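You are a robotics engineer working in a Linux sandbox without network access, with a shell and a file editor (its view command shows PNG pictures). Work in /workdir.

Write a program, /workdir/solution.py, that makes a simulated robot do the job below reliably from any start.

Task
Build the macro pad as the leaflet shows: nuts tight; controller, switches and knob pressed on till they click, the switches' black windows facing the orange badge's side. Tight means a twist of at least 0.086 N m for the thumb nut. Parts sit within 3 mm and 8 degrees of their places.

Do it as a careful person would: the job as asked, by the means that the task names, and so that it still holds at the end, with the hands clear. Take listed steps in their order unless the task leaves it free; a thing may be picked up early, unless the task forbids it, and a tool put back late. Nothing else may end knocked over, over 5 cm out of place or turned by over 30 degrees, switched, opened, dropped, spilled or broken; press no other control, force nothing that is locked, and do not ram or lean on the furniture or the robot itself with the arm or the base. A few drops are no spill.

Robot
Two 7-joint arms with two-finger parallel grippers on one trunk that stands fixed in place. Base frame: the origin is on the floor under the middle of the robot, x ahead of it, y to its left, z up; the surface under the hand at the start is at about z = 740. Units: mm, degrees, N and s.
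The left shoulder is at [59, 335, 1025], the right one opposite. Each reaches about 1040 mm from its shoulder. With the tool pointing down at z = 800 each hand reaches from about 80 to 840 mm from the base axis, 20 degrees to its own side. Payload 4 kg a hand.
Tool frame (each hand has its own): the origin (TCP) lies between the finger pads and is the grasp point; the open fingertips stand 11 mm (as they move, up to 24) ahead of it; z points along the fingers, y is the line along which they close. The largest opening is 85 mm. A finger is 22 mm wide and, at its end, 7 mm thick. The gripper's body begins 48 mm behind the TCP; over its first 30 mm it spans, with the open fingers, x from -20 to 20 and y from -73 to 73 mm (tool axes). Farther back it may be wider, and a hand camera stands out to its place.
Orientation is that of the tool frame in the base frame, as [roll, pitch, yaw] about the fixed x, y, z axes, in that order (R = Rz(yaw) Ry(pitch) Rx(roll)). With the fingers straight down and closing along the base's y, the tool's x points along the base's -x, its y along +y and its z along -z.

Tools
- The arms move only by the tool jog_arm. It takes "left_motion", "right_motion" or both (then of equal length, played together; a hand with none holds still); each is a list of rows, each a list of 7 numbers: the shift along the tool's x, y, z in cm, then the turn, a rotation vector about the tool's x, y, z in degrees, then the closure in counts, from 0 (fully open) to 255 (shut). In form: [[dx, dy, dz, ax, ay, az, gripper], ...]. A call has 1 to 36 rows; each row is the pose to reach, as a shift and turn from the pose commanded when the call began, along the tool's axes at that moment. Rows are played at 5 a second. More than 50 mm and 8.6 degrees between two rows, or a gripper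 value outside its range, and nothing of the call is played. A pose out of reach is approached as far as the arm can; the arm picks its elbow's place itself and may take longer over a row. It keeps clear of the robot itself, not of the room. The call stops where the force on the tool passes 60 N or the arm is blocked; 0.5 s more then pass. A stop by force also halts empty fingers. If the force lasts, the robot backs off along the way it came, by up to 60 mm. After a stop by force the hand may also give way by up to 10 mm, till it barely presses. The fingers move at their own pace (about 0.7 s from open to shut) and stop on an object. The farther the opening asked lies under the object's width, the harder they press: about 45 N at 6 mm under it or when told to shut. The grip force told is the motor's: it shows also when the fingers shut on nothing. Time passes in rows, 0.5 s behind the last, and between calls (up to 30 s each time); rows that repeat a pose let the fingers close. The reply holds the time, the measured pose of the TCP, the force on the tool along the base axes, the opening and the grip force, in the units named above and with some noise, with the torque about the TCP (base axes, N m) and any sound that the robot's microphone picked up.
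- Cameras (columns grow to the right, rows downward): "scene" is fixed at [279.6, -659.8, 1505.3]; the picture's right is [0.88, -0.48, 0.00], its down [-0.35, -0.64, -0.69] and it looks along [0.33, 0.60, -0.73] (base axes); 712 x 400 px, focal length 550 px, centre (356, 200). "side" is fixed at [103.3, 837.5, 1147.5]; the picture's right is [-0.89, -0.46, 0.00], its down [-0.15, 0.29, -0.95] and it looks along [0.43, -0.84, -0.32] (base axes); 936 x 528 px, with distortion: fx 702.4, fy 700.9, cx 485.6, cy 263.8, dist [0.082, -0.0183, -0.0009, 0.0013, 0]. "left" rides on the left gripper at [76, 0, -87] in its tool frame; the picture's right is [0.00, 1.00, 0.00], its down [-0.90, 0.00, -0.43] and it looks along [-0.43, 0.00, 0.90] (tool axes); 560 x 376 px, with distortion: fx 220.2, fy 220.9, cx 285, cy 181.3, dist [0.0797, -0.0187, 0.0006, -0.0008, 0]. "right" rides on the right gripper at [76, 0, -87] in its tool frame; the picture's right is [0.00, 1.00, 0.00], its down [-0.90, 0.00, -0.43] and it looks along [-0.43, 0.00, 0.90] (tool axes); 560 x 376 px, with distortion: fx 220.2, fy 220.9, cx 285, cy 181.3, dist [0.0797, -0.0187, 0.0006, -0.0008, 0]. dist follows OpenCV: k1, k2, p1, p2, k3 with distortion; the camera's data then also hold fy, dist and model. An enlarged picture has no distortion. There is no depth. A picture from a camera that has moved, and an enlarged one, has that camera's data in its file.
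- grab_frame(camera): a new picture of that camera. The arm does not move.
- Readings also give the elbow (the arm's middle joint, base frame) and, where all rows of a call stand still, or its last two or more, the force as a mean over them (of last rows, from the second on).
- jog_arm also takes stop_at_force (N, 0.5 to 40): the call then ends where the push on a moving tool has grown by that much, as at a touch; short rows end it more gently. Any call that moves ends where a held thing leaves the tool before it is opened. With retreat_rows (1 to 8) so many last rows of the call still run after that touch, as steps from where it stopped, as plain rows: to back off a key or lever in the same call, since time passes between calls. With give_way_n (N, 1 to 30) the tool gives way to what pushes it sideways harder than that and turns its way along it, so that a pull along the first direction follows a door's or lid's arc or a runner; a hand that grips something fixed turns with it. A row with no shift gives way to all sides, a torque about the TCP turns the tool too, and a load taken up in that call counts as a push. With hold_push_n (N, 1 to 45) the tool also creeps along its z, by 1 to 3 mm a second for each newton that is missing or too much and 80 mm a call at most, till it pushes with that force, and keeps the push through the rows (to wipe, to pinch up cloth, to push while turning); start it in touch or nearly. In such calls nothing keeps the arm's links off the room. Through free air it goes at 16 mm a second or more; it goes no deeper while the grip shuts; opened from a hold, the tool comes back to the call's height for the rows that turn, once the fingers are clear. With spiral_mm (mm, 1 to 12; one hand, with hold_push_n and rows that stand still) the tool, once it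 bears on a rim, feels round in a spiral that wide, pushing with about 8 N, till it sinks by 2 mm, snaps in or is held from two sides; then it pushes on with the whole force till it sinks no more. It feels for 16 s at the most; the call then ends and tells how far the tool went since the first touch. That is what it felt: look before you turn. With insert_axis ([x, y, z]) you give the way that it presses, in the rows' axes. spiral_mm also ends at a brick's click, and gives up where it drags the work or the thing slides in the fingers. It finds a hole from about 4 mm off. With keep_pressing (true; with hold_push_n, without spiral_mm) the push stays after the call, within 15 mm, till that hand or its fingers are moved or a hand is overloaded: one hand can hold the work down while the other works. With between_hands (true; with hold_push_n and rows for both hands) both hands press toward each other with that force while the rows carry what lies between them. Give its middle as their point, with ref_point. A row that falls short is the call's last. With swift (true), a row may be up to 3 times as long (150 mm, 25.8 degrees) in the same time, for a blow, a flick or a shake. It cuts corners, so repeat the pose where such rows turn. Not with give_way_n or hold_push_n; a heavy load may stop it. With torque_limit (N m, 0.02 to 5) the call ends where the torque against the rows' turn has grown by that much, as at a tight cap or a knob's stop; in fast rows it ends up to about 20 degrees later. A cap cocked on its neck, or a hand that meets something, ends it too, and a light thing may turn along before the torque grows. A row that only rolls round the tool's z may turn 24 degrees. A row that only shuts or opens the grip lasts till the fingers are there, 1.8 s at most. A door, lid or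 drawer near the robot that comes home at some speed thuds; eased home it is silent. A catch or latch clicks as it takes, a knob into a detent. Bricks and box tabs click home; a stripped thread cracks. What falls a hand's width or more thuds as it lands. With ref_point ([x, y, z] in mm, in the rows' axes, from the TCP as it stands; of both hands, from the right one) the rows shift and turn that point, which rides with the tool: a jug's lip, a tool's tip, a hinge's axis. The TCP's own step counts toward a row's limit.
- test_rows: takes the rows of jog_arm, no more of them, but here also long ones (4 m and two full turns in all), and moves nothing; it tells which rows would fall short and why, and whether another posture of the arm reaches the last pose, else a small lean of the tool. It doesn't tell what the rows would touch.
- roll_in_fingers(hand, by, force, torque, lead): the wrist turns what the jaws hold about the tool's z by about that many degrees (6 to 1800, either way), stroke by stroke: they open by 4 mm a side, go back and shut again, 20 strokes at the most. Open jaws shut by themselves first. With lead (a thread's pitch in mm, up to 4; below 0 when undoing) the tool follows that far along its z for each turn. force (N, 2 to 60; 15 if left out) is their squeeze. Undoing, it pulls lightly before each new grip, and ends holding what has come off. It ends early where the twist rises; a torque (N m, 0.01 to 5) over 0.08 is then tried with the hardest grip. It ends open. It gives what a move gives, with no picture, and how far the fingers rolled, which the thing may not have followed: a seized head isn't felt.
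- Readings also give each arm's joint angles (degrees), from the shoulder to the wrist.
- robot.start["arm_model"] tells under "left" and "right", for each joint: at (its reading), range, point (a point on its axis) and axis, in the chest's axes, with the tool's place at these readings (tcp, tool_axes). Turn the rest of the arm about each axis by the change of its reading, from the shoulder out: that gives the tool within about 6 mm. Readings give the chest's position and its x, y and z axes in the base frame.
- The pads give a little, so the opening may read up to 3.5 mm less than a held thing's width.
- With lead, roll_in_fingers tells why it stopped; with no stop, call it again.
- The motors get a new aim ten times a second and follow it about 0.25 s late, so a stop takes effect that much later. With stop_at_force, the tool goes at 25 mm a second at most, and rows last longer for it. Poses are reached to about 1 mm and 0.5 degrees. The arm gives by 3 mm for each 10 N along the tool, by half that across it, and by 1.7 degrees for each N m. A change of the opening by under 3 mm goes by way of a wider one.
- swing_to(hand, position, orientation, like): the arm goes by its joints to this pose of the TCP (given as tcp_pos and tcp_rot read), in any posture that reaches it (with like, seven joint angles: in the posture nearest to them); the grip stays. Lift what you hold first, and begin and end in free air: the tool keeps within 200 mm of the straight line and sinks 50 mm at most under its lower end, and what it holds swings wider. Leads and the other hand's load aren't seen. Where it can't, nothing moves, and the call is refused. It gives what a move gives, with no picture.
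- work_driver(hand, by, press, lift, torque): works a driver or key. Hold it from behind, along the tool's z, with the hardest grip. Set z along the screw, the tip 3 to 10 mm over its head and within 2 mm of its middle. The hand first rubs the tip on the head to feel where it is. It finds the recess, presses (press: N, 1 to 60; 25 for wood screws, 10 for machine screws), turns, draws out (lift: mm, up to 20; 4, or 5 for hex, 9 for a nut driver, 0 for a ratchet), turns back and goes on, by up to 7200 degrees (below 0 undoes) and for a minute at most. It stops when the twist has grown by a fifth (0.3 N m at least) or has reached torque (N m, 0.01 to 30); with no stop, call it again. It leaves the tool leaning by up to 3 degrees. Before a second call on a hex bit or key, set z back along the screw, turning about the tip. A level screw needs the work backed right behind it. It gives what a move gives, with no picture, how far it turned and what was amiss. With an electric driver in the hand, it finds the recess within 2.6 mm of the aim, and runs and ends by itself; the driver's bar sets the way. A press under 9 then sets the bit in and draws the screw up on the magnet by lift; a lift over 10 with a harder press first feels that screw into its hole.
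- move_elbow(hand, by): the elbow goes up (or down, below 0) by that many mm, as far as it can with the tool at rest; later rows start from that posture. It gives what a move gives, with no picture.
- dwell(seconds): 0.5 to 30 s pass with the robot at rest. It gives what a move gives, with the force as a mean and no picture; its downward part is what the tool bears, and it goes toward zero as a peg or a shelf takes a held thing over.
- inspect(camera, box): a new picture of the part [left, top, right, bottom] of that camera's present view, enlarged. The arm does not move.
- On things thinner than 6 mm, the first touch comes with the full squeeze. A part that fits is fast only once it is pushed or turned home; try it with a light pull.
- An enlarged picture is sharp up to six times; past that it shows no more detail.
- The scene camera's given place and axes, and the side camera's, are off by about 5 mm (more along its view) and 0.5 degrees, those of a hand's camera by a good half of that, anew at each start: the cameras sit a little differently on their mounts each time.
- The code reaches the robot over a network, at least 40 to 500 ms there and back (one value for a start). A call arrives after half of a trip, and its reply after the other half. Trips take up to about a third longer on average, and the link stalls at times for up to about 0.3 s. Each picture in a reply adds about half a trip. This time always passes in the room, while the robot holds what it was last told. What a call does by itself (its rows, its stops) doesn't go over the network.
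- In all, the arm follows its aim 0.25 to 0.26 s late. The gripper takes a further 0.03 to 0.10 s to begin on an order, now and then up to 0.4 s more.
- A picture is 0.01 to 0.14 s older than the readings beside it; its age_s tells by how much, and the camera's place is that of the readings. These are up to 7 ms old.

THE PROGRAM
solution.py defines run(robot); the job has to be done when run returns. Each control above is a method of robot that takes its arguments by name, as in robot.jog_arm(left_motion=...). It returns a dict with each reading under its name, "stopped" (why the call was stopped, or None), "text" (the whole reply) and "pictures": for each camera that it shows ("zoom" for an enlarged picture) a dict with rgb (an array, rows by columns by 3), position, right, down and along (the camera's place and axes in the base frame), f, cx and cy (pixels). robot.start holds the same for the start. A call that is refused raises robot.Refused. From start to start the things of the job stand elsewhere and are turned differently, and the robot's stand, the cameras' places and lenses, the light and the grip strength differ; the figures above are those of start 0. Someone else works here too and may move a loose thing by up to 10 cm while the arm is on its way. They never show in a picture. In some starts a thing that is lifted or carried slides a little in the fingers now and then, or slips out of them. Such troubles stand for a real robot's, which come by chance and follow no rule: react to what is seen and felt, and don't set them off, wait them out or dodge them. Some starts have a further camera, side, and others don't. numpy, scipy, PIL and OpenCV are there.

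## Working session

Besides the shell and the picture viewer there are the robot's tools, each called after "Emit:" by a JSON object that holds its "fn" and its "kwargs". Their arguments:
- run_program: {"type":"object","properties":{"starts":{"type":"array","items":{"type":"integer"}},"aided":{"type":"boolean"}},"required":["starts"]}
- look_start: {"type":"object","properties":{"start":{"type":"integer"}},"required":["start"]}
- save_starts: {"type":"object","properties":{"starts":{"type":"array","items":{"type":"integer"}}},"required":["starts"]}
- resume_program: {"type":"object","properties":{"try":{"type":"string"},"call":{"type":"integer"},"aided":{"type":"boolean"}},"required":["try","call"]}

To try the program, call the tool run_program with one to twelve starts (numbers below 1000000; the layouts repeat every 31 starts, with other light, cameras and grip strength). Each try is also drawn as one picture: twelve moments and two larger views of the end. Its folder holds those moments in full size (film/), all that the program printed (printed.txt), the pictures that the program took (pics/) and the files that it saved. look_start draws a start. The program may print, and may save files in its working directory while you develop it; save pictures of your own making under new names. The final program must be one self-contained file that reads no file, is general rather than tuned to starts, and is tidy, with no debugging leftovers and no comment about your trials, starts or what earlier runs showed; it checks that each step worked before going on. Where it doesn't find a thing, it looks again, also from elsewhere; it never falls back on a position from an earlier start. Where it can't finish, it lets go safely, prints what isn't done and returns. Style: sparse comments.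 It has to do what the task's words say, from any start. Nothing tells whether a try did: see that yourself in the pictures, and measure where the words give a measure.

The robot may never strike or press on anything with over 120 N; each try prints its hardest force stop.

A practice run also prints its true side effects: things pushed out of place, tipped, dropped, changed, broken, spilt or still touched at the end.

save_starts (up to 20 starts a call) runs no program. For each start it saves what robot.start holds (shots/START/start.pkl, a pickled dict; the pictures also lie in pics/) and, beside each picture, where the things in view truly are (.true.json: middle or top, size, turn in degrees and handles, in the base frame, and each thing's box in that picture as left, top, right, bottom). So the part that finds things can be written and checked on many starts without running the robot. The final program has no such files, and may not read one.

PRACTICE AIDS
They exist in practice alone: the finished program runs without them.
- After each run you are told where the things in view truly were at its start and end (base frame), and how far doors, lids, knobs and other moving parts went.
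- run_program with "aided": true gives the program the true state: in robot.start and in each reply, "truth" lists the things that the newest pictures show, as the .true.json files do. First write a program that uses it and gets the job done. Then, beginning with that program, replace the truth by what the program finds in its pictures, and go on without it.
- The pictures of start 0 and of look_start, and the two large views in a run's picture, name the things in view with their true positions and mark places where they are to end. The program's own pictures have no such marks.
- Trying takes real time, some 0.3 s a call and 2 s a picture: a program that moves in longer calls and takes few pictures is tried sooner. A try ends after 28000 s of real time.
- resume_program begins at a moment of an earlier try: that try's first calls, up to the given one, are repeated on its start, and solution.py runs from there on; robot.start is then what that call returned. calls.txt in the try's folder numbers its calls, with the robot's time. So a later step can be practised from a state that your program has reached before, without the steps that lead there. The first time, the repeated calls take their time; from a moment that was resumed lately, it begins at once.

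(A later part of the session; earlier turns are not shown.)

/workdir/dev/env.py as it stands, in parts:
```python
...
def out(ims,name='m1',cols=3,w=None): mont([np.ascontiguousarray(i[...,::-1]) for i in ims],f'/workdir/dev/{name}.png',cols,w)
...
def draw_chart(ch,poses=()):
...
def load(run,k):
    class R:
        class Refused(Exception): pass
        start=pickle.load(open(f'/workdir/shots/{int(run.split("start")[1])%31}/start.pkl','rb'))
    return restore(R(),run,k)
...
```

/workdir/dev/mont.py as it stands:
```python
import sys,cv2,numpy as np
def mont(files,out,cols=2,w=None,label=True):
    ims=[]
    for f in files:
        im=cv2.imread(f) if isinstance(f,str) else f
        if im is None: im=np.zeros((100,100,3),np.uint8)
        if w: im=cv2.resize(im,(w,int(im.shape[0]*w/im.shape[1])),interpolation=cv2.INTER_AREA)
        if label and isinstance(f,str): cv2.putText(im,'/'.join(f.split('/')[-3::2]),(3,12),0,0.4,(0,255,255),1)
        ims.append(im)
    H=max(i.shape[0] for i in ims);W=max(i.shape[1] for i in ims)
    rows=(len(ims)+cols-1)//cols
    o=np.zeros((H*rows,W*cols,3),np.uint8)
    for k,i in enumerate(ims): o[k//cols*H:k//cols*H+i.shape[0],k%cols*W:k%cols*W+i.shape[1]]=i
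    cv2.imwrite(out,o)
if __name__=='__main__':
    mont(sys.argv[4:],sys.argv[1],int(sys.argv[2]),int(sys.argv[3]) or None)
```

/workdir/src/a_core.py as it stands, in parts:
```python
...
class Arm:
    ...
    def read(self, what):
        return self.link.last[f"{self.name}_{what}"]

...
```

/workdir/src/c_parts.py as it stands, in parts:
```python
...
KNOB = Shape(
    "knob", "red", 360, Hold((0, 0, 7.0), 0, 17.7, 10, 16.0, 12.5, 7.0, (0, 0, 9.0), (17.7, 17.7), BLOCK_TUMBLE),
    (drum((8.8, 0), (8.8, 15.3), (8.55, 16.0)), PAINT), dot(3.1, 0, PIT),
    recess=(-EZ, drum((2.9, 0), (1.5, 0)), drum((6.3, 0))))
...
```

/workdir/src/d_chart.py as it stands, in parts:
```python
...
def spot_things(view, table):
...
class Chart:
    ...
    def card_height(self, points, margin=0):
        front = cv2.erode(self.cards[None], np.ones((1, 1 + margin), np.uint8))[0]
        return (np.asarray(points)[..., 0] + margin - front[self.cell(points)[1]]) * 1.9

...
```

View /workdir/runs/033_start8/film.png

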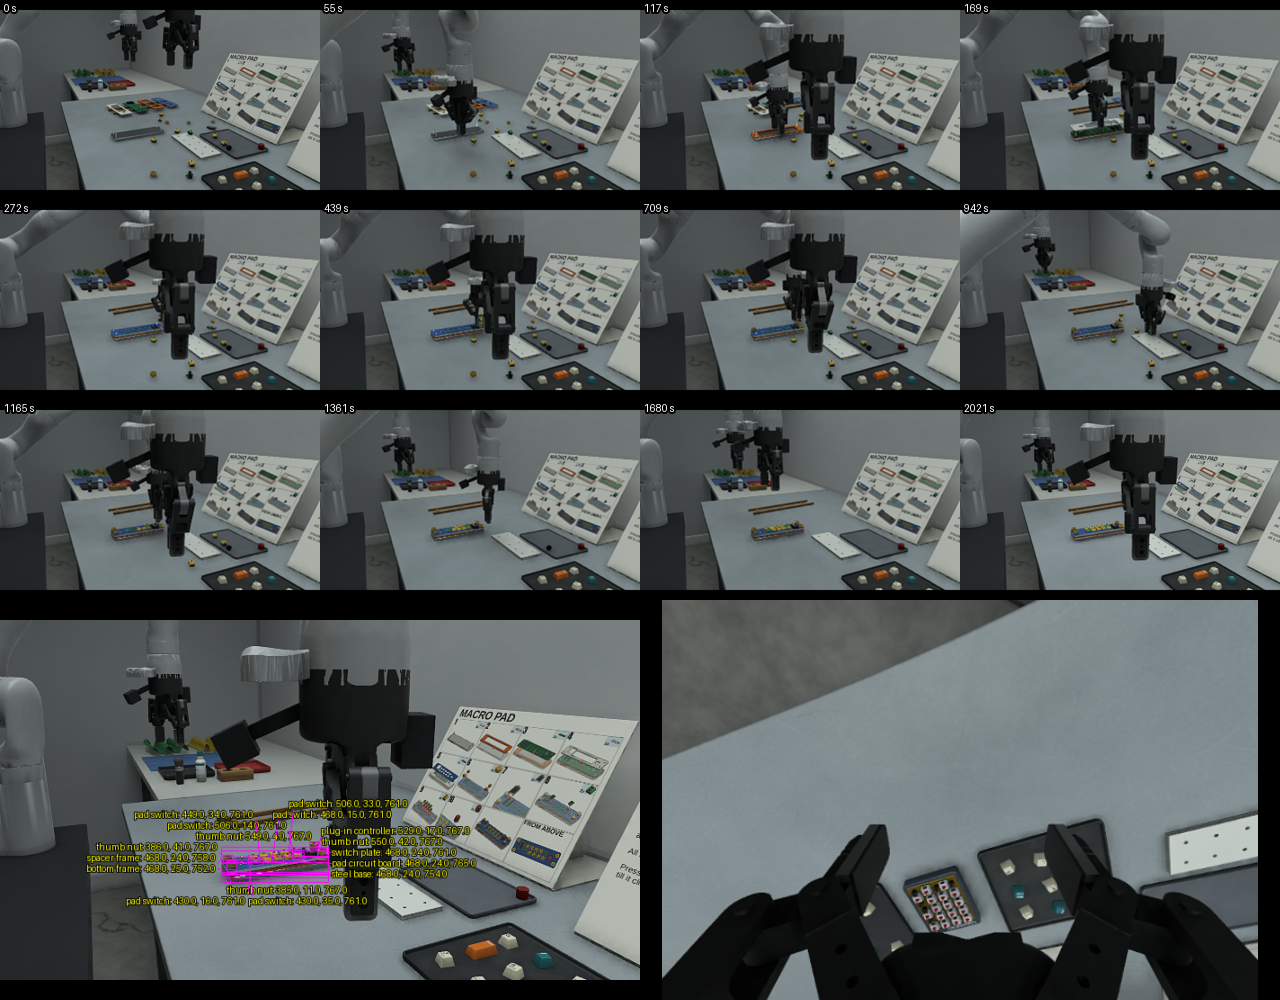

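```bash
cd /workdir && cat src/d_chart.py
```

```text
# ---------------------------------------------------------------- what lies where

TABLE_TINT = vec(0.955, 1.012, 1.033)


def white_gains(views):
    tint = np.median([np.median(view.rgb.reshape(-1, 3), 0) for view in views], 0)
    return np.clip(TABLE_TINT / (tint / tint.mean()), 0.85, 1.18)


def components(mask):
    n, label, stats, middles = cv2.connectedComponentsWithStats(mask.astype(np.uint8), connectivity=4)
    return label, [(k, stats[k], middles[k]) for k in range(1, n)]


class Sighting:
    """A small thing in a picture, with the odds of its being each kind of part."""

    def __init__(self, point, odds, quality, leeway=16):
        self.point, self.odds, self.quality, self.leeway = point, odds, quality, leeway


def ramp(value, low, high):
    return float(np.clip((value - low) / (high - low), 0, 1))


def bore_contrast(view, point):
    """How much the surroundings of the point look like an even bright ring round a dark hole."""
    grid = level_grid(point, point[2], 0.6, 45)
    light, paint = view.sample(grid, light_map(view))[0], view.sample(grid, paint_map(view, "brass"))[0]
    r = np.linalg.norm(level_grid((0, 0), 0, 0.6, 25), axis=2)
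    hole, ring = ((mask / mask.sum()).astype(np.float32) for mask in (r < 1.4, (r > 3.4) & (r < 6.6)))
    mean = cv2.filter2D(light, -1, ring)
    spread = np.sqrt(np.maximum(cv2.filter2D(light * light, -1, ring) - mean * mean, 0))
    contrast = (mean - cv2.filter2D(light, -1, hole)) / (spread + 0.04) * cv2.filter2D(paint, -1, ring)
    return float(contrast[12:-12, 12:-12].max())


def spot_things(view, table):
    scale = pixels_per_mm(view)
    masks = {colour: paint_map(view, colour) > 0.5 for colour in ("brass", "green", "red")}
    masks["yellow"] = masks["brass"] & (paint_map(view, "lemon") > 0.5)
    masks["dark"] = dark_mask(view)
    r = np.linalg.norm(level_grid((0, 0), 0, 0.8, 55), axis=2)
    found = []
    for colour in ("brass", "green", "red", "dark"):
        gap, thin = (int(mm * scale + 0.5) for mm in ((5.0, 4.5) if colour == "dark" else (1.0, 2.3)))
        label, parts = components(grow(shrink(grow(masks[colour], gap), gap + thin), thin))
        for k, (left, top, wide, high, count), middle in parts:
            point = view.on_level(middle, table + 10)
            pixel = (point - view.pos) @ view.axes[2] / view.f[0]
            if not 30 < count * pixel ** 2 < 1100 or max(wide, high) * pixel > 52 or view.margin(np.array([[left, top], [left + wide, top + high]])).min() < 3:
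                continue
            if not unblocked(view, point + drum((7, 0), sides=6)).all():
                continue
            seen = {name: view.sample(level_grid(point, point[2], 0.8, 55), mask.astype(np.uint8))[0] for name, mask in masks.items()}
            area = {name: mask[r < 13].sum() * 0.64 for name, mask in seen.items()}
            alone = {name: 1 - 0.9 * ramp(mask[(r > 16) & (r < 21)].mean(), 0.03, 0.3) for name, mask in seen.items()}
            short, long = sorted(np.multiply(cv2.minAreaRect(np.argwhere(label == k))[1], pixel))
            odds = {}
            if colour == "brass":
                odds[NUT] = (0.15 * ramp(area["brass"], 60, 140) + 0.85 * ramp(bore_contrast(view, point), 2.5, 6)) * alone["brass"]
            if colour == "red":
                odds[KNOB] = ramp(area["red"], 30, 220) * alone["red"]
            if colour == "dark":
                odds[CONTROLLER] = 0.1 + 0.9 * ramp(long, 22, 30) * ramp(short, 11, 15) * (1 - ramp(area["yellow"] + area["green"], 40, 90))
            for shape in (YELLOW, GREEN):
                fill = 0.75 * ramp(area[shape.colour], 5, 130) + 0.25 * ramp(area["dark"], 20, 160) * (colour == "dark" or area[shape.colour] > 5)
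                odds[shape] = fill * alone[shape.colour] * (1 - 0.8 * max(odds.get(NUT, 0), odds.get(CONTROLLER, 0)))
            slant = norm((point - view.pos)[:2]) / (view.pos[2] - table)
            twin = next((s for s in found if norm(point - s.point) < 11), None)
            if twin:
                twin.odds = {**odds, **twin.odds}
            else:
                found.append(Sighting(point, odds, min(view.margin(middle) * pixel, 22) / 20 - slant))
    return found


def compare_with_built(view, pad, mounted):
    """Two masks: where the picture's colours differ from what has been built so far, and where it shows mounted parts."""
    colours = ("", "any", "blue", "brass", "green", "red", "shiny")
    label = np.zeros(view.rgb.shape[:2], np.uint8)

    def draw(points, colour):
        cv2.fillConvexPoly(label, cv2.convexHull((view.project(pad(points)) * 16).astype(np.int32)), colours.index(colour), shift=4)

    draw(box(HALF_LENGTH + 1, HALF_WIDTH + 1, (0, DECK)), "any")
    draw(tapered((HALF_LENGTH - 0.5, HALF_WIDTH - 0.5, DECK), cut=4), "blue")
    for x, y, w, h in WINDOWS + [(x, y, 14.4, 14.4) for x, y in KEYS]:
        draw(box(w / 2, h / 2, (DECK, DECK + 3.6 * (h > 30))) + (x, y, 0), "any")
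    for points in [drum((2.6, DECK), (2.2, STUD_TOP), at=stud) for stud in STUDS] + [drum((3.6, DECK), (3.6, 35), at=(61, 0))]:
        draw(points, "any")
    for slot in sorted(mounted, key=lambda slot: -norm(pad(slot.pose.p) - view.pos)):
        paint = {"yellow": "brass"}.get(slot.shape.colour, slot.shape.colour)
        for solid in sorted(slot.shape.solids, key=lambda solid: solid.corners[:, 2].mean()):
            corners = slot.pose(solid.corners)
            if corners[:, 2].max() > DECK:
                shades = {PAINT: "shiny" if slot.shape is NUT else paint, FACE: paint, PIT: "shiny"}
                draw(corners.clip((-np.inf, -np.inf, DECK)), shades.get(solid.shade, ""))
    wrong = np.zeros(label.shape, bool)
    for k, colour in list(enumerate(colours))[2:6]:
        wrong |= (label == k) & (paint_map(view, colour) < 0.3)
    for k, colour in ((3, "yellow"), (4, "green"), (5, "red")):
        wrong |= (label != k) & (paint_map(view, colour) > 0.6) & ((label != 1) | (colour != "green"))
    scale = view.f[0] / norm(view.pos - pad.p)
    wrong = grow(shrink(grow(wrong & (label != 6), int(0.3 * scale)), int(1.3 * scale)), int(scale))
    return wrong, grow(label > 2, int(0.7 * scale)) & ~grow(wrong, int(2 * scale))


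def spot_strays(view, pad, mounted):
    """Points on and beside the pad where something lies that does not belong there."""
    scale = view.f[0] / norm(view.pos - pad.p)
    wrong = compare_with_built(view, pad, mounted)[0]
    label, parts = components(grow(wrong, int(3 * scale)))
    points = []
    for k, _, middle in parts:
        point = view.on_level(middle, pad.p[2] + DECK + 6)
        if beyond(pad, point) > 2:
            point = view.on_level(middle, pad.p[2] + 10)
        area = (wrong & (label == k)).sum() / scale ** 2
        if area > 25 and beyond(pad, point) < 16 and unblocked(view, point[None]).all():
            points.append((area, point))
    return points


class Chart:
    """The table from above, pieced together from the hand cameras' pictures."""
    STEP = 2.0
    LAYERS = ("edge", "paper", "orange", "board", "blue")

    def __init__(self, table, views):
        self.table = table
        self.grid = level_grid((600, 0), table + 8, self.STEP, 401, 621)
        self.quality = np.full(self.grid.shape[:2], -np.inf)
        self.layer = {name: np.zeros(self.grid.shape[:2], np.float32) for name in self.LAYERS}
        self.views, self.sightings = list(views), []
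        for view in views:
            self.paste(view)
        self.cards = self.find_cards()
        self.find_bare()
        for seen in sorted((s for view in views for s in spot_things(view, table)), key=lambda s: -s.quality):
            if self.card_height(seen.point) <= 0 and all(norm(seen.point - s.point) > 15 for s in self.sightings):
                self.sightings.append(seen)

    def cell(self, points):
        index = np.round((np.asarray(points)[..., :2] - self.grid[0, 0, :2]) / self.STEP).astype(int)
        return tuple(np.moveaxis(np.clip(index, 0, vec(*self.quality.shape).astype(int) - 1), -1, 0))

    def paste(self, view):
        rgb = np.log(blur(view.rgb.astype(np.float32), 0.8 * pixels_per_mm(view)) + 12)
        warm = rgb[..., 0] - rgb[..., 2] - math.log(TABLE_TINT[0] / TABLE_TINT[2])
        paper = (warm > 0.045) & (rgb.max(2) - rgb.min(2) < 0.2) & (rgb.mean(2) > np.median(rgb) - 0.25)
        maps = [edge_map(view), paper.astype(np.float32)] + [paint_map(view, c) for c in self.LAYERS[2:]]
        away = self.grid - view.pos
        uv = view.project(self.grid)
        inside = view.margin(uv)
        quality = np.minimum(inside, 30) / 100 - np.hypot(away[..., 0], away[..., 1]) / -away[..., 2]
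        better = (inside > 4) & (away @ view.axes[2] > 0) & (quality > self.quality)
        better[better] = unblocked(view, self.grid[better])
        self.quality[better] = quality[better]
        for name, image in zip(self.LAYERS, maps):
            self.layer[name][better] = image[tuple(np.round(uv[better]).astype(int).T[::-1])]

    def find_bare(self):
        label, parts = components((self.layer["edge"] < 0.02) & np.isfinite(self.quality))
        bare = label == max(parts, key=lambda part: part[1][4])[0]
        specks, parts = components(~bare)
        bare |= np.isin(specks, [k for k, stats, _ in parts if stats[4] < 25])
        self.room = cv2.distanceTransform((bare & (self.card_height(self.grid) <= 0)).astype(np.uint8), cv2.DIST_L2, 5) * self.STEP

    def find_cards(self):
        """For each y, the x at which a card that leans away from the robot stands on the table."""
        label, parts = components(shrink(grow(self.layer["paper"] > 0.5, 1), 1))
        front = np.full(label.shape[1], 2000.0)
        for k, (left, top, wide, high, count), _ in parts:
            if self.grid[top + high - 1, 0, 0] > 900 and count > 600:
                edge = self.grid[(label == k).argmax(0)[left:left + wide], 0, 0]
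                front[left:left + wide] = np.minimum(front[left:left + wide], np.maximum(edge, np.percentile(edge, 30) - 15) + 2)
        return front

    def card_height(self, points, margin=0):
        front = cv2.erode(self.cards[None], np.ones((1, 1 + margin), np.uint8))[0]
        return (np.asarray(points)[..., 0] + margin - front[self.cell(points)[1]]) * 1.9

    def forget(self, point, radius=13):
        self.sightings = [s for s in self.sightings if norm((s.point - point)[:2]) > radius]

    def occupy(self, pose):
        self.room = np.minimum(self.room, np.maximum(beyond(pose, self.grid), 0))

    def sheet_guesses(self, sheet, count):
        """Places and turns at which the chart looks most like this plate."""
        if sheet is BASE:
            picture = np.clip(self.layer["edge"] / 0.05, 0, 1)
        else:
            picture = self.layer[sheet.colour or "paper"]
        x, y, _ = np.moveaxis(level_grid((0, 0), 0, self.STEP, 107), -1, 0)
        best, best_yaw = np.full(picture.shape, -1.0, np.float32), np.zeros(picture.shape)
        for yaw in range(0, 180, 4):
            c, s = math.cos(math.radians(yaw)), math.sin(math.radians(yaw))
            u, v = np.abs(c * x + s * y), np.abs(c * y - s * x)
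            out = np.maximum(u - HALF_LENGTH, v - HALF_WIDTH)
            if sheet is BASE:
                plus, minus = np.abs(out - 1) < 3, ((out < -6) & (u < 72)) | ((out > 9) & (out < 13))
            else:
                window = (u < sheet.hollow[0] - 3) & (v < sheet.hollow[1] - 3)
                plus, minus = (out < 0) & ~window, window | ((out > 3) & (out < 9))
            fit = cv2.filter2D(picture, -1, (plus / plus.sum() - minus / minus.sum()).astype(np.float32), borderType=cv2.BORDER_CONSTANT)
            best_yaw[fit > best] = yaw
            best = np.maximum(best, fit)
        best[self.card_height(self.grid) > 0] = -1
        guesses = []
        while len(guesses) < count and best.max() > 0.15:
            at = np.unravel_index(best.argmax(), best.shape)
            guesses.append((float(best[at]), Pose(self.grid[at], rz(best_yaw[at]))))
            best[np.linalg.norm(self.grid - self.grid[at], axis=2) < 30] = -1
        return guesses

    def find_sheet(self, sheet, besides=()):
        """The plate's pose as far as the chart's pictures tell it, or None."""
        found = []
        for likeness, guess in self.sheet_guesses(sheet, 6 if sheet is BASE else 3):
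            if any(norm((guess.p - other.p)[:2]) < 25 for other in besides):
                continue
            views = [view for view in self.views if (view.margin(view.project(guess(box(70, 15, (0,))))) > 0).sum() >= 2]
            guess = guess.at_height(self.table + (0 if sheet is BASE else 8))
            doubt = (9, 9, 2, 1, 1, 9) if sheet is BASE else (9, 9, 6, 4, 4, 9)
            for start in (guess, flipped(guess)) if views else ():
                pose, score = refine(sheet, start, views, (8, 5, 3, 2, 1.5), (start, doubt))
                found.append((score + likeness, score, pose))
        best = max(found, key=lambda f: f[0], default=None)
        note(sheet.name, "chart", best and (round(best[0] - best[1], 2), round(best[1], 2), best[2]))
        return best[2] if best and best[0] > 0.5 else None


class Clutter:
    """Rough heights of whatever lies round a part, from pictures taken from above."""

    def __init__(self, views, corners, table, half):
        self.table = table
        self.grid = level_grid(corners.mean(0), table + 9, 1.0, 2 * half + 1)
        self.height = np.zeros(self.grid.shape[:2])
        self.vivid = np.zeros(self.grid.shape[:2], bool)
        nearest = np.full(self.height.shape, np.inf)
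        for view in views:
            scale = pixels_per_mm(view)
            own = cv2.fillConvexPoly(np.zeros(view.rgb.shape[:2], np.uint8), cv2.convexHull(view.project(corners).astype(np.int32)), 1)
            vivid = np.max([paint_map(view, colour) for colour in ("brass", "green", "red")], 0) > 0.5
            vivid = grow(shrink(vivid, int(scale)), int(2 * scale))
            tall = vivid | grow(shrink(dark_mask(view), int(3 * scale)), int(3 * scale))
            image = np.dstack([np.where(tall, 16, 11 * np.clip((edge_map(view) - 0.035) / 0.04, 0, 1)), vivid])
            image[grow(own, int(2.6 * scale))] = 0
            seen, inside = view.sample(self.grid, image.astype(np.float32))
            away = np.where(inside > 2, np.linalg.norm((self.grid - view.pos)[..., :2], axis=2), np.inf)
            better = away < nearest
            nearest[better], self.height[better], self.vivid[better] = away[better], seen[better, 0], seen[better, 1] > 0.5

    def add_plate(self, pose, top):
        surface = pose.p[2] - self.table + top - (self.grid - pose.p)[..., :2] @ pose.R[:2, 2]
        self.height = np.where(beyond(pose, self.grid) < 1, surface + 8 * self.vivid, self.height)

    def add_pad(self, pad, top):
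        self.add_plate(pad, top)
        for x, y, half_x, half_y, height in POSTS:
            inside = (np.abs(pad.inv()(self.grid)[..., :2] - (x, y)) < (half_x + 2, half_y + 2)).all(-1)
            self.height[inside] = np.maximum(self.height[inside], height)

    def cost(self, points):
        """How deep these points sink into other things, on average."""
        index = np.clip(np.round(points[:, :2] - self.grid[0, 0, :2]).astype(int), 0, len(self.height) - 1)
        return float(np.clip(self.height[tuple(index.T)] + self.table - points[:, 2], 0, 6).mean())
```

```bash
cd /workdir && cat src/f_hands.py && cat dev/env.py
```

```text
# ---------------------------------------------------------------- moving about the table

class Hands:
    """Both arms over the table: only one is out at a time."""

    def __init__(self, robot):
        self.link = Link(robot)
        self.arms = [Arm(self.link, "left"), Arm(self.link, "right")]
        self.table = 740.0
        self.out = set(self.arms)
        self.chart = self.pad = None
        self.missed = []

    def park(self, arm):
        """Takes the hand to its resting place, and the joints back to their usual posture."""
        home = Pose(arm.shoulder + vec(300, 110 * arm.side, 0), tool_down(20 * arm.side)).at_height(self.table + 190)
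        if not arm.tangled():
            self.go(arm, home)
        if arm.tangled():
            for _ in range(math.ceil((home.p[2] - arm.pose.p[2]) / 45)):
                arm.play([arm.aim.raised(45)])
            arm.swing_to(home)
        self.out.discard(arm)

    def clear_of_cards(self, arm, pose, opening, margin=8):
        points = [finger_points(opening)[:30], body_points(opening)] + ([arm.held(arm.load.corners)] if arm.load else [])
        points = pose(np.vstack(points))
        return self.chart is None or bool((self.chart.card_height(points, margin) < np.maximum(points[:, 2] - self.table, 0)).all())

    def allows(self, arm, pose, opening=85.0, margin=8):
        if not (arm.reaches(pose) and arm.reaches(self.over(pose))):
            return False
        body = pose(body_points(opening))
        least = 18 if self.pad is None else np.where(beyond(self.pad, body) < 20, 38, 18)
        return bool((body[:, 2] > self.table + least).all()) and self.clear_of_cards(arm, pose, opening, margin)

    def over(self, pose):
        return pose.at_height(max(pose.p[2], self.table + 88))

    def effort(self, arm, pose, start=None):
        """About how many seconds the way there takes."""
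        start = start or arm.aim
        return max(norm(pose.p - start.p) / 45, abs(arm.twist(pose) - arm.twist(start)) / 8) / 5

    def go(self, arm, goal, grip=None, rest=0):
        """Goes up, across and down; round the cards where they are in the way."""
        way = [goal]
        if norm((goal.p - arm.aim.p)[:2]) > 8 or norm(rotvec(goal.R @ arm.aim.R.T)) > 10:
            begin, end = self.over(arm.aim), self.over(goal)
            way = [begin, end, goal]
            if not all(self.clear_of_cards(arm, q, arm.grip) for q in arm.path(begin, end)[:-1]):
                way[1:1] = [q.moved(EX * min(0, 620 - q.p[0])) for q in (begin, end)]
            way = [q for q, before in zip(way, [arm.aim] + way) if norm(q.p - before.p) > 1.5 or norm(q.R - before.R) > 0.02]
        arm.move(*way[:-1], goal, grip=grip, rest=rest)

    def travel(self, arm, goal, grip=None, rest=0):
        for other in self.arms:
            if arm.tangled() if other is arm else other in self.out:
                self.park(other)
        self.out = {arm}
        self.go(arm, goal, grip, rest)

    def cheapest(self, arm, options, opening=85.0):
        """The allowed pose with the least cost among (cost, pose) pairs, or None."""
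        return next((pose for _, pose in sorted(options, key=lambda option: option[0]) if self.allows(arm, pose, opening)), None)

    def peek(self, arm, point, zoom, unlike=None, turned=0):
        """A close picture of the point: from above, or else from another angle than a given picture."""
        options = []
        for by, lean, x in product(range(0, 360, 20), (0, 10, 20, 32), (76, 50, 25, 0, -25)):
            R = tool_down(split_tool(arm.aim.R)[0] + by, lean)
            pose = Pose(point - R @ vec(x, 0, 78 + lean), R)
            sight = point - pose(CAM_AT)
            miss = angle(sight, -EZ)
            if unlike:
                miss = abs(angle(sight, point - unlike.pos) - 32) + max(miss - 42, 0)
            options.append((miss / 6 + abs(wrap(by - turned)) / 40 + lean / 20, pose))
        pose = self.cheapest(arm, options)
        if pose is None:
            raise Setback(f"the {arm.name} camera cannot get a view of {point.round()}")
        self.travel(arm, pose, 85, rest=2)
        return arm.look(point, zoom)

    def works_at(self, arm, point):
        """Whether the hand can stand upright at this point, with its wrist free to turn."""
        tool = Pose(point, tool_down(bearing(point - arm.shoulder) + arm.side * 150)).at_height(self.table + 30)
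        return arm.reaches(tool, 5) and arm.reaches(self.over(tool))

    def handiest(self, *points):
        """The arm that gets to these points most easily."""
        def strain(arm):
            far = max(norm((point - arm.shoulder)[:2]) for point in points)
            awkward = sum(not self.works_at(arm, point) for point in points)
            return max(far, 640, 4 * far - 2100) + 100 * awkward - 25 * (self.out == {arm}) - 0.05 * arm.side * points[0][1]
        return min(self.arms, key=strain)

    def survey(self):
        """Both hands sweep the table with their cameras."""
        for arm in self.arms:
            if arm.aim.p[2] < self.table + 150 or arm.side * arm.aim.p[1] < 100 or arm.tangled():
                self.park(arm)
        self.out = set(self.arms)
        rows, views = ((400, 0), (590, 0), (715, 18)), []
        for (x, lean), ys in [(row, (340, -110)) for row in rows] + [(row, (110, -340)) for row in rows[::-1]]:
            goals = [Pose((x, y, self.table + 210), tool_down(0, lean)) for y in ys]
            paths = [arm.path(arm.aim, goal) for arm, goal in zip(self.arms, goals)]
            n = max(map(len, paths)) + 2
            reply = self.link.do("jog_arm", **{f"{arm.name}_motion": arm.rows((path + path[-1:] * n)[:n], [85] * n)
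                                               for arm, path in zip(self.arms, paths)})
            for arm, goal in zip(self.arms, goals):
                arm.aim, arm.grip = goal, 85.0
                if reply["stopped"] or "short by" in reply["text"]:
                    arm.resync()
                views.append(arm.look(None, 1.77))
        for arm in self.arms if self.chart is None else ():
            own = [view for view in views if view.hand == arm.name]
            arm.white = white_gains(own)
            for view in own:
                view.balance(arm.white)
        self.chart = Chart(self.table, views)

    def bare_spot(self, near, room, arms, avoid=(), span=np.zeros(3)):
        """The spot nearest to a point with that much bare table round it (and round a line of that half span), and its cost."""
        grid = self.chart.grid[::3, ::3]
        lack = 0
        for points in (grid + span * t for t in ((-1, -0.5, 0, 0.5, 1) if span.any() else (0,))):
            lack += np.maximum(room - self.chart.room[self.chart.cell(points)], 0) + np.maximum(370 - points[..., 0], 0)
            for arm in arms:
                lack += np.maximum(np.abs(np.linalg.norm((points - arm.shoulder)[..., :2], axis=-1) - 510) - 130, 0)
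            for point, distance in avoid:
                lack += np.maximum(distance - np.linalg.norm((points - point)[..., :2], axis=-1), 0)
        cost = np.linalg.norm((grid - near)[..., :2], axis=-1) + 40 * lack
        return vec(*grid[np.unravel_index(cost.argmin(), cost.shape)][:2], self.table), float(cost.min())

    def calibrate(self, arm):
        """Touches the table at a bare spot, then works out how the camera sits from the table's grain."""
        avoid = [(tool.p, 70) for tool in self.missed]
        spot = self.bare_spot(vec(440, 100 * arm.side, 0), 60, [arm], avoid)[0]
        ahead = bearing(spot - arm.shoulder)
        start = Pose(spot + EZ * 50, tool_down(ahead + arm.side * 10))
        self.missed.append(start)
        self.travel(arm, start, grip=0)
        if not arm.feel(start.raised(-45), 3, 4) or abs(arm.pose.p[2] - tip_ahead(0) - self.table) > 3 * len(self.missed):
            raise Setback("the table is not where it should be")
        self.table = arm.pose.p[2] - tip_ahead(0)
        spot = vec(*spot[:2], self.table)
        arm.move(arm.aim.raised(50))
        views = []
        for yaw, lean, at in [(10, 0, (0, 0, 70)), (10, 0, (85, 35, 70)), (100, 0, (30, -35, 70)),
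                              (190, 18, (10, 0, 85)), (190, 0, (0, 0, 70)), (190, 0, (80, 0, 120))]:
            R = tool_down(ahead + arm.side * yaw, lean)
            arm.move(Pose(spot - R @ at, R), grip=85, rest=2)
            views.append(arm.look(spot, 2))
        mount = solve_mount(views, spot, self.table)
        note("table", self.table, "mount", mount)
        if mount is None:
            raise Setback("the table's grain did not show the camera's place")
        arm.mount, self.missed = mount, []
        for view in self.chart.views:
            if view.hand == arm.name:
                view.mount(mount)
        self.chart = Chart(self.table, self.chart.views)

    def choose(self, arm, kinds, clutter, onward):
        """The grip that costs least, counting crowding, earlier misses and the way on from a final grip.

        Each kind of grips comes with the least that any of them can cost."""
        best, least = None, math.inf
        for lowest, grips in kinds:
            for grip in sorted(grips, key=lambda grip: grip.cost) if lowest < least else ():
                opening = grip.width + SPARE_OPENING
                if grip.cost >= least:
                    break
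                misses = sum(ramp(-norm(tool.p - grip.tool.p), -28, -6) for tool in self.missed if abs(tool.R[:, 1] @ grip.tool.R[:, 1]) > 0.95)
                cost = grip.cost + self.effort(arm, grip.tool) + 20 * misses + 80 * clutter.cost(grip.tool(finger_points(opening)))
                if cost < least and self.allows(arm, grip.tool, opening, 0):
                    cost += 100 * (not self.clear_of_cards(arm, grip.tool, opening)) + (onward(grip) if grip.final else 0)
                    if cost < least:
                        best, least = grip, cost
        if best is None:
            raise Setback(f"the {arm.name} hand has no way to take hold")
        note("grip", arm.name, "final" if best.final else "moving", "cost", float(best.cost), float(least), "lean", lean_of(best.tool), "at", best.point, "crowd", clutter.cost(best.tool(finger_points(best.width + SPARE_OPENING))))
        return best

    def take(self, arm, thing, pose, grip):
        tool, opening = grip.tool, grip.width + SPARE_OPENING
        back = unit(EZ - tool.R[:, 1] * tool.R[2, 1])
        self.missed.append(tool)
        self.travel(arm, tool.moved(back * 27), opening, rest=1)
        met = arm.feel(tool.moved(-4 * back * grip.grounded), 3.5, 4.5)
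        if not met and not grip.grounded:
            arm.settle(tool, 0.6 if grip.final and thing in SHAPES else 1.0, 3, tool.R[:, 1])
        short = float((arm.pose.p - tool.p) @ back)
        rough = thing in SHAPES and not grip.final
        blocked = short > (3.5 if rough else 2.5)
        if not blocked:
            arm.set_grip(np.clip(grip.width - 10, 0, 4) if rough else grip.width - (thing.hold.squeeze if thing in SHAPES else 10), 3)
        note("took", met, short, "opening", arm.opening, "force", arm.read("grip_force"), "off", tool.inv()(arm.pose.p))
        if blocked or not arm.holds() or abs(arm.opening - grip.width) > (12 if rough else 1.6 if thing in SHAPES else 3.5):
            arm.set_grip(opening)
            arm.move(arm.aim.moved(back * 27))
            raise Setback(f"the fingers did not get the {thing.name}")
        arm.load, arm.held = thing, arm.pose.inv() @ pose
        if grip.final or thing in SHAPES:
            arm.held = squeezed(arm.held, grip.point, thing in (NUT, KNOB))
        arm.move(arm.aim.moved(back * 14), step=7)
        if not arm.holds():
            raise Setback(f"the {thing.name} slipped out of the fingers")
        self.missed.pop()

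    def let_go(self, arm, by=SPARE_OPENING):
        arm.load = None
        arm.set_grip(min(arm.opening + by, 85), 2)
        arm.move(arm.aim.moved(unit(EZ - arm.aim.R[:, 1] * arm.aim.R[2, 1]) * 16), step=8)

    def set_down(self, arm, tool, above):
        self.travel(arm, tool.raised(above))
        arm.feel(tool.raised(-6), 2.5, 4.5)
        note("set down", float(arm.pose.p[2] - tool.p[2]), "lean", lean_of(tool), "opening", arm.opening)
        self.let_go(arm)
import glob,sys
sys.path.insert(0,'/workdir/dev')
from mont import mont
for _f in sorted(glob.glob('/workdir/src/*.py'))+['/workdir/dev/dbg.py']: exec(compile(open(_f).read(),_f,'exec'))
def V(run,tag=None):
    vs=load_views(sorted(glob.glob(f'/workdir/runs/{run}*/views.pkl'),key=len)[0]); return [v for v in vs if tag is None or v.tag in (tag if isinstance(tag,tuple) else (tag,))]
def out(ims,name='m1',cols=3,w=None): mont([np.ascontiguousarray(i[...,::-1]) for i in ims],f'/workdir/dev/{name}.png',cols,w)
def overlay(v,shape,pose,half=None,k=2,reach=.5):
    im=cv2.resize(v.rgb,None,fx=k,fy=k,interpolation=cv2.INTER_CUBIC)
    im=(255*(im/255.)**.7).astype(np.uint8)
    at,ac,gap,cl=edge_gaps(shape,pose,v,reach)
    for p,c,g in zip((v.project(at)+.5)*k-.5,cl,gap): cv2.circle(im,tuple(np.round(p).astype(int).tolist()),1,(255,0,255) if c>.5 and abs(g)<.25 else (0,255,255),-1)
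    if half:
        c=((v.project(pose(shape.middle)))*k).astype(int); h=half*k
        im=cv2.copyMakeBorder(im,h,h,h,h,0); c=np.clip(c,0,np.array(im.shape[1::-1])-2*h); im=im[c[1]:c[1]+2*h,c[0]:c[0]+2*h]
    return im
def fit_dims(make,x0,sets,iters=4,**kw):
    x=dict(x0); keys=list(x)
    for it in range(iters):
        sh=make(**x)
        for s in sets: s[0]=refine(sh,s[0],s[1],reaches=(1,.6,.4),prior=s[2] if len(s)>2 else None)[0]
        def cost(sh):
            c=0;n=0
            for s in sets:
                p=refine(sh,s[0],s[1],reaches=(.5,),prior=s[2] if len(s)>2 else None)[0]
                for v in s[1]:
                    _,_,g,cl=edge_gaps(sh,p,v,.6); c+=(cl*np.exp(-.5*(g/.2)**2)-.5).sum()
            return -c
        for k in keys:
            d=[-.4,-.2,-.1,0,.1,.2,.4]; cs=[cost(make(**{**x,k:x[k]+e})) for e in d]; x[k]=round(x[k]+d[int(np.argmin(cs))],2)
        print(x,min(cs))
    return x
def old_views(s,tag):
    out=[]
    for d in pickle.load(open(f'/workdir/runs/007_start{s}/shots.pkl','rb')):
        if d['tag']==tag:
            v=View(d); v.tool=Pose(d['tcp'],d['R']); v.opening=d['opening']; v.hand=d['hand']; v.truth=d.get('truth'); out.append(v)
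    return out
def mosaic(vs,z=740,step=1.0):
    g=level_grid((620,0),z,step,int(760/step),int(1200/step))
    best=np.full(g.shape[:2],-1e9); im=np.zeros((*g.shape[:2],3),np.uint8)
    for v in vs:
        c,m=v.sample(g)
        d=g-v.pos; sc=-np.linalg.norm(d[...,:2],axis=-1)/np.abs(d[...,2])+np.minimum(m,30)/100
        sc[(m<1)|(d@v.axes[2]<0)]=-1e9
        k=sc>best; im[k]=c[k]; best[k]=sc[k]
    return im[::-1,::-1].copy()
def surveys(keys=None):
    sets={}
    for s in keys or (32,34,38,43,4,5,8,9,13):
        vs=V(f'019_start{s}','survey') if s>31 else old_views(s,'survey')
        for h in ('left','right'):
            g=white_gains([v for v in vs if v.hand==h])
            for v in vs:
                if v.hand==h: v.balance(g)
        sets[s]=vs
    return sets
def draw_chart(ch,poses=()):
    im=mosaic(ch.views,748)
    px=lambda p:(int(600-p[1]),int(380-(p[0]-620)))
    g=level_grid((620,0),0,1,760,1200)[::-1,::-1]
    im[(ch.room[ch.cell(g)]<=0)&(grow(ch.room[ch.cell(g)]>0,1))]=(0,255,255)
    c=ch.card_height(g)>0; im[c]=im[c]*vec(1,.6,.6)
    for s in ch.sightings:
        sh,o=max(s.odds.items(),key=lambda x:x[1])
        cv2.circle(im,px(s.point),14,(255,0,255),1); cv2.putText(im,f"{sh.name[0].upper()}{o*100:.0f}",np.add(px(s.point),(14,5)).tolist(),0,.55,(255,0,0),2)
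    for p in poses:
        if p is None: continue
        cv2.polylines(im,[np.array([px(q) for q in p([(92,28,0),(-92,28,0),(-92,-28,0),(92,-28,0)])])],True,(255,0,255),1); cv2.circle(im,px(p((82,0,0))),5,(255,0,255),-1)
    return im
def pairs(run):
    d=glob.glob(f'/workdir/runs/{run}*')[0]; vs=load_views(d+'/views.pkl'); out=[]
    with open(d+'/pairs.pkl','rb') as f:
        while True:
            try: a,b,p,o=pickle.load(f)
            except EOFError: return out
            out.append((vs[a],vs[b],p,o))
def crop(v,p,half=22,n=110):
    pt=Patch(v,p,None,half,2*half/n); return v.sample(pt.grid)[0][:n,:n].copy()
def crop_fit(v,shape,pose,half=20,n=120):
    p=pose(shape.middle); pt=Patch(v,p,None,half,2*half/n); im=v.sample(pt.grid)[0][:n,:n].copy()
    im=(255*(im/255.)**.7).astype(np.uint8)
    at,ac,gap,cl=edge_gaps(shape,pose,v,.5); d=at-v.pos
    uv=d@pt.axes.T*(norm(p-v.pos)/(d@pt.sight))[:,None]/pt.step+pt.n
    for (x,y),c,g in zip(np.round(uv).astype(int),cl,gap):
        if 0<=x<n and 0<=y<n: im[y,x]=(255,0,255) if c>.5 and abs(g)<.3 else (0,255,255)
    return im
def load(run,k):
    class R:
        class Refused(Exception): pass
        start=pickle.load(open(f'/workdir/shots/{int(run.split("start")[1])%31}/start.pkl','rb'))
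    return restore(R(),run,k)
def pad_in(job,v):
    top=job.pad.raised(20.1)
    p,s=refine(PLATES[-1],top,v if isinstance(v,list) else [v],(3,2,1.2,.7,.5),(top,(3,3,.2,.1,.1,2)),job.blockers(top)); return p.level().at_height(job.table)
```

```bash
cd /workdir && cat dev/dbg.py; cat dev/mk.sh; ls dev shots | head -100; du -sh runs; df -h . | tail -1
```

```text
import pickle, time, os
np.set_printoptions(precision=2, suppress=True, linewidth=170)
_n=[0]
def save_view(v,tag=''):
    d={k:x for k,x in v.__dict__.items() if k not in('cache','tool','rgb')}
    d['png']=cv2.imencode('.png',v.rgb)[1]
    if v.tool is not None: d['tool']=(v.tool.p,v.tool.R)
    d['tag']=tag; d['n']=_n[0]; _n[0]+=1; v.n=d['n']
    with open('views.pkl','ab') as f: pickle.dump(d,f)
    return v
def load_views(path):
    out=[]
    with open(path,'rb') as f:
        while True:
            try: d=pickle.load(f)
            except EOFError: return out
            v=View.__new__(View); v.__dict__.update(d); v.rgb=cv2.imdecode(d['png'],1); v.cache={}
            v.tool=Pose(*d['tool']) if 'tool' in d else None
            out.append(v)
def extra(r):
    return ' | '.join(l for l in r['text'].split('\n') if not l.startswith(('time:','left_','right_','chest','left joints','right joints')))
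def show(a,tag=''):
    r=a.link.last; h=a.name
    print(tag,'t',r['time'],'p',r[h+'_tcp_pos'],'r',r[h+'_tcp_rot'],'F',a.force,'T',r[h+'_ft_torque'],'o',r[h+'_opening'],'g',r[h+'_grip_force'],extra(r)[:400])
Pose.__repr__=lambda s:f"<{s.p} tilt {s.tilt:.1f} yaw {s.yaw:.1f}>"

_calls=[0]; _link=[None]
def note(*a):
    t=_link[0].last['time'] if _link[0] else 0
    print(f'[{_calls[0]} {t:.0f}s]',*[round(x,2) if isinstance(x,float) else x for x in a],flush=True)
_do=Link.do
def _do2(self,control,**a):
    _link[0]=self
    _calls[0]+=1
    if self.last['time']>_LIMIT[0]: _LIMIT[0]=1e9; raise Stop()
    r=_do(self,control,**a)
    if 'left the tool' in r['text']: note('   SLIP',extra(r)[:80],[self.last[h+'_tcp_pos'] for h in('left','right')])
    if 'short by' in r['text'] or 'out of reach' in r['text']: note('   SHORT',extra(r)[:300])
    elif r.get('sound') or r.get('sounds') or 'sound' in r['text'] or 'heard' in r['text']: note('   SOUND',extra(r)[:200])
    return r
Link.do=_do2
_look=Arm.look
def _look2(self,*a,**k):
    v=_look(self,*a,**k); save_view(v,sys._getframe(1).f_code.co_name+'<'+sys._getframe(2).f_code.co_name); return v
import sys
Arm.look=_look2

def revive(robot,start):
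    d=pickle.load(open(f'/workdir/shots/{start%31}/start.pkl','rb'))
    robot.start={**d,**robot.start,'pictures':d['pictures']}

import traceback
def trouble_text(t):
    return str(t) if isinstance(t,Setback) else traceback.format_exc()
_STOP=[99]
def _named():
    return {**{s.name:s for s in SHAPES+PLATES+[BASE]},**{'slot:'+s.name:s for s in SLOTS}}
def _plain(o):
    if isinstance(o,Slot): return ('@','slot:'+o.name)
    if isinstance(o,(Shape,Sheet)): return ('@',o.name)
    if isinstance(o,Arm): return ('@',o.name)
    if isinstance(o,View):
        d={k:v for k,v in o.__dict__.items() if k not in('cache','rgb')}; d['cache']={}
        return ('view',_plain(d),cv2.imencode('.png',o.rgb)[1])
    if isinstance(o,dict): return ('dict',[(_plain(k),_plain(v)) for k,v in o.items()])
    if isinstance(o,(list,set,tuple)): return (type(o).__name__,[_plain(v) for v in o])
    if isinstance(o,(Pose,Chart,Sighting)): return ('obj',type(o).__name__,_plain({k:v for k,v in o.__dict__.items() if k not in('grid',)}))
    if isinstance(o,np.ndarray) and o.size>1e4: return ('big',o.astype(np.float16))
    return o
def _back(o,names):
    if not isinstance(o,tuple): return o
    if o[0]=='@': return names[o[1]]
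    if o[0]=='big': return o[1].astype(np.float32)
    if o[0]=='dict': return {_back(k,names):_back(v,names) for k,v in o[1]}
    if o[0]=='view':
        v=View.__new__(View); v.__dict__.update(_back(o[1],names)); v.rgb=cv2.imdecode(o[2],1); return v
    if o[0]=='obj':
        c=globals()[o[1]]; v=c.__new__(c); v.__dict__.update(_back(o[2],names))
        if c is Chart: v.grid=level_grid((600,0),v.table+8,v.STEP,401,621)
        return v
    return {'list':list,'set':set,'tuple':tuple}[o[0]](_back(v,names) for v in o[1])
class Stop(BaseException): pass
_chart=[None,None]
def checkpoint(job,k):
    d={a:b for a,b in job.__dict__.items() if a not in('link','arms','chart')}
    arms=[{a:b for a,b in arm.__dict__.items() if a not in('link',)} for arm in job.arms]
    for a in arms: a['lens']={**a['lens'],'rgb':np.zeros((376,560,3),np.uint8)[:,:,:1]}
    if job.chart is not None and job.chart is not _chart[0]:
        _chart[:]=job.chart,f'chart_{k}.pkl'; pickle.dump(_plain(job.chart),open(_chart[1],'wb'))
    lens=[a.pop('lens') for a in arms]
    pickle.dump((_plain(d),_plain(arms),[{**l,'rgb':None} for l in lens],_chart[1],_plain(job.chart.sightings) if job.chart else None,_calls[0],_n[0]),open(f'state_{k}.pkl','wb'))
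    if k>=_STOP[0]: raise Stop()
    return f'call {_calls[0]}'
def restore(robot,run,k):
    d,arms,lens,chart,sightings,calls,n=pickle.load(open(f'/workdir/runs/{run}/state_{k}.pkl','rb'))
    robot.start={**robot.start,'pictures':{h:{**l,'rgb':np.zeros((376,560,3),np.uint8)} for h,l in zip(('left','right'),lens)}}
    if 'left_tcp_pos' not in robot.start: robot.start={**robot.start,**robot.dwell(seconds=0.5),'pictures':robot.start['pictures']}; calls+=1
    robot.start.setdefault('chest position',[0,0,1024.8])
    job=Builder(robot); names={**_named(),**{a.name:a for a in job.arms}}
    job.__dict__.update(_back(d,names))
    for a,b in zip(job.arms,_back(arms,names)): a.__dict__.update(b)
    job.chart=_back(pickle.load(open(f'/workdir/runs/{run}/{chart}','rb')),names); job.chart.sightings=_back(sightings,names)
    _calls[0]=calls; _link[0]=job.link
    return job
_LIMIT=[2600]; _SKIP=set()
_persist=Builder.persist
def _persist2(self,name,step):
    return True if name in _SKIP else _persist(self,name,step)
Builder.persist=_persist2
def dev_run(robot,stop=99,resume=None,limit=2600,skip=(),drop=(),flip=(),after=None):
    _FLIP.update({f:2 for f in flip})
    _DROP.update({d:1 for d in drop})
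    _STOP[0]=stop; _LIMIT[0]=limit; _SKIP.update(skip)
    job=restore(robot,*resume) if resume else Builder(robot)
    try: print('LEFT',job.build(resume[1] if resume else 0))
    except Stop: pass
    if after: after(job)
    job.finish(); note('END'); print(' '*1900)

_DROP={}
_mount=Builder.mount
_rng=np.random.default_rng()
def _mount2(self,arm,slot):
    if _DROP.get(slot.name,0)>0:
        _DROP[slot.name]-=1
        R=self.mounting_turn(arm,slot,arm.held); at=slot.pose.p[0]*.7+_rng.uniform(-25,25)
        q=Pose(self.pad((at,_rng.uniform(-24,24),0)),R).at_height(self.table+_rng.uniform(66,88))
        self.travel(arm,q); arm.set_grip(arm.opening+12); note('TEST DROP',self.pad.inv()(q.p)); arm.load=None
        raise Setback('test drop')
    return _mount(self,arm,slot)
Builder.mount=_mount2
_tw=[]
_learn=Arm.learn
def _learn2(self,d):
    _learn(self,d)
    with open('twist.txt','a') as f: print(self.name,round(self.twist(self.pose),1),round(lean_of(self.pose)),round(angle(self.limbs(self.pose)[1],EZ)),*self.pose.p,*self.read('joint angles'),file=f)
Arm.learn=_learn2

_FLIP={}
_examine=Builder.examine
def _examine2(self,arm,sighting,wanted,visits):
    score,shape,pose,above=_examine(self,arm,sighting,wanted,visits)
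    if shape is wanted and score>.78 and _FLIP.get(shape.name,0)>0:
        _FLIP[shape.name]-=1; pose=variants(shape,pose)[1]; note('TEST FLIP',pose)
        pose=pose.raised(max(self.table-pose(shape.corners)[:,2].min(),0))
    return score,shape,pose,above
Builder.examine=_examine2

def tangle_test(job):
    for arm in job.arms[::-1]:
        s=arm.side
        job.travel(arm,Pose((558,364*s,900),tool_down(207*s)),40)
        q=Pose((527,347*s,890),tool_down(170*s,-39))
        arm.move(q); note('TANGLE',arm.read('joint angles'),arm.reaches(q))
        try:
            job.travel(arm,Pose((500,50*s,830),tool_down(20*s,-30)))
        except Setback as e: note('TANGLE trouble',e)
        note('TANGLE after',arm.read('joint angles'),arm.pose)

def grip_test(job):
    for arm in job.arms:
        spot=job.bare_spot(vec(480,60*arm.side,0),55,[arm])[0]
        start=Pose(spot+EZ*40,tool_down(arm.side*20))
        job.travel(arm,start,grip=0); arm.feel(start.raised(-40),3,4)
        for d in (EX,EY):
            arm.play([arm.aim]*8,hold_push_n=10); arm.resync()
            arm.play([arm.aim.moved(d*k) for k in list(range(2,24,2))+[22]*3],hold_push_n=10,keep_pressing=True)
            note('DRAG',arm.name,arm.force,arm.read('ft_force')); arm.resync()
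        arm.move(arm.aim.raised(30))
    slot=SLOTS[-2]; job.wanted=YELLOW
    ways=[(0,3.0,11.3,10),(90,3.0,12.6,10),(0,1.5,12.4,10),(0,3.0,11.3,2),(90,1.5,13.4,10),(0,3.0,11.3,10),(0,6.4,4,10),(0,2.0,12,4)]
    k=0
    for _ in range(24):
        if k>=16: break
        try:
            arm,pose,above=job.find_part(slot)
            if pose.tilt>35: continue
            closing,z,width,under=ways[k%len(ways)]
            tools=[reach_down(pose.R@tool_down(closing+w),pose((0,0,z)),width,job.table)[0] for w in (0,180)]
            tool=job.cheapest(arm,[(job.effort(arm,t),t) for t in tools],22)
            if tool is None: continue
            k+=1
            back=-tool.R[:,2]
            job.travel(arm,tool.moved(back*27),21,rest=1)
            met=arm.feel(tool,3.5,4.5)
            if not met: arm.settle(tool,.6,3,tool.R[:,1])
            z0=tool.inv()(arm.pose.p)
            arm.set_grip(max(width-under,0),3); o=[arm.opening]; z1=tool.inv()(arm.pose.p); F=arm.read('grip_force'); f=arm.force@tool.R
            arm.move(arm.aim.moved(back*14),step=7); o.append(arm.opening)
            for _ in range(2):
                job.link.do('dwell',seconds=4); o.append(arm.opening)
            v=arm.look(arm.pose((0,0,24)),4.5)
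            note('GRIP',arm.name,ways[(k-1)%len(ways)],'tilt',round(pose.tilt),'met',met,'z',z0[2],z1[2],'F',F,'Fz',f[2],'o',o,'view',v.n)
            arm.feel(tool,2.5,4); job.let_go(arm)
            job.chart.sightings.append(Sighting(vec(*pose.p[:2],job.table+10),{YELLOW:1.0-.02*k},0,20))
        except Setback as e: note('TROUBLE',e); arm.resync()
#!/bin/bash
cd /workdir; cat src/*.py dev/dbg.py "$@" > solution.py; python3 -m pyflakes solution.py 2>/dev/null | head; python3 -c "import ast;ast.parse(open('/workdir/solution.py').read())"
dev:
ba0.py
ba1.py
base.py
dbg.py
e.py
e1.py
e2.py
e3.py
e3lib.py
e4.py
e5.py
ed.py
ends.py
env.py
exams.py
f.sh
go.sh
grips.py
heldstat.py
lg.sh
log.sh
m1.png
m2.png
mk.sh
mock.py
mont.py
src_old
sweep.py
t.py
t2.py
t3.py
t4.py
truth.py

shots:
0
1
10
11
12
13
14
15
2
3
4
5
6
7
8
9
2.0G	runs
/dev/vda        252G  3.5G   78G   5% /
```

```bash
cd /workdir && ls runs/*/views.pkl | head -40; cat > /tmp/a.py <<'E'
exec(open('/workdir/dev/env.py').read())
job=load('033_start8',25)
ch=job.chart
im=draw_chart(ch)
out([im],cols=1)
for s in ch.sightings: print(s.point,{k.name:round(v,2) for k,v in s.odds.items()})
for v in ch.views:
    for s in spot_things(v,ch.table):
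        if s.odds.get(KNOB,0)>0: print(v.hand,v.pos,s.point,s.odds[KNOB],ch.card_height(s.point))
E
python3 /tmp/a.py
```

```text
runs/009_start0/views.pkl
runs/010_start0/views.pkl
runs/011_start0/views.pkl
runs/011_start10/views.pkl
runs/011_start14/views.pkl
runs/011_start15/views.pkl
runs/014_start0/views.pkl
runs/015_start0/views.pkl
runs/016_start0/views.pkl
runs/017_start0/views.pkl
runs/019_start32/views.pkl
runs/019_start34/views.pkl
runs/019_start38/views.pkl
runs/019_start43/views.pkl
runs/020_start36/views.pkl
runs/020_start39/views.pkl
runs/020_start40/views.pkl
runs/020_start44/views.pkl
runs/021_start0/views.pkl
runs/021_start13/views.pkl
runs/021_start3/views.pkl
runs/021_start7/views.pkl
runs/022_start0/views.pkl
runs/023_start7/views.pkl
runs/024_start7/views.pkl
runs/025_start0/views.pkl
runs/025_start3/views.pkl
runs/025_start7/views.pkl
runs/026_start10/views.pkl
runs/026_start2/views.pkl
runs/029_start0/views.pkl
runs/029_start6/views.pkl
runs/029_start8/views.pkl
runs/029_start9/views.pkl
runs/031_start3/views.pkl
runs/031_start38/views.pkl
runs/031_start7/views.pkl
runs/031_start9/views.pkl
runs/032_start0/views.pkl
runs/032_start4/views.pklTraceback (most recent call last):
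  File "/tmp/a.py", line 4, in <module>
    im=draw_chart(ch)
  File "<string>", line 65, in draw_chart
ValueError: max() iterable argument is empty
```

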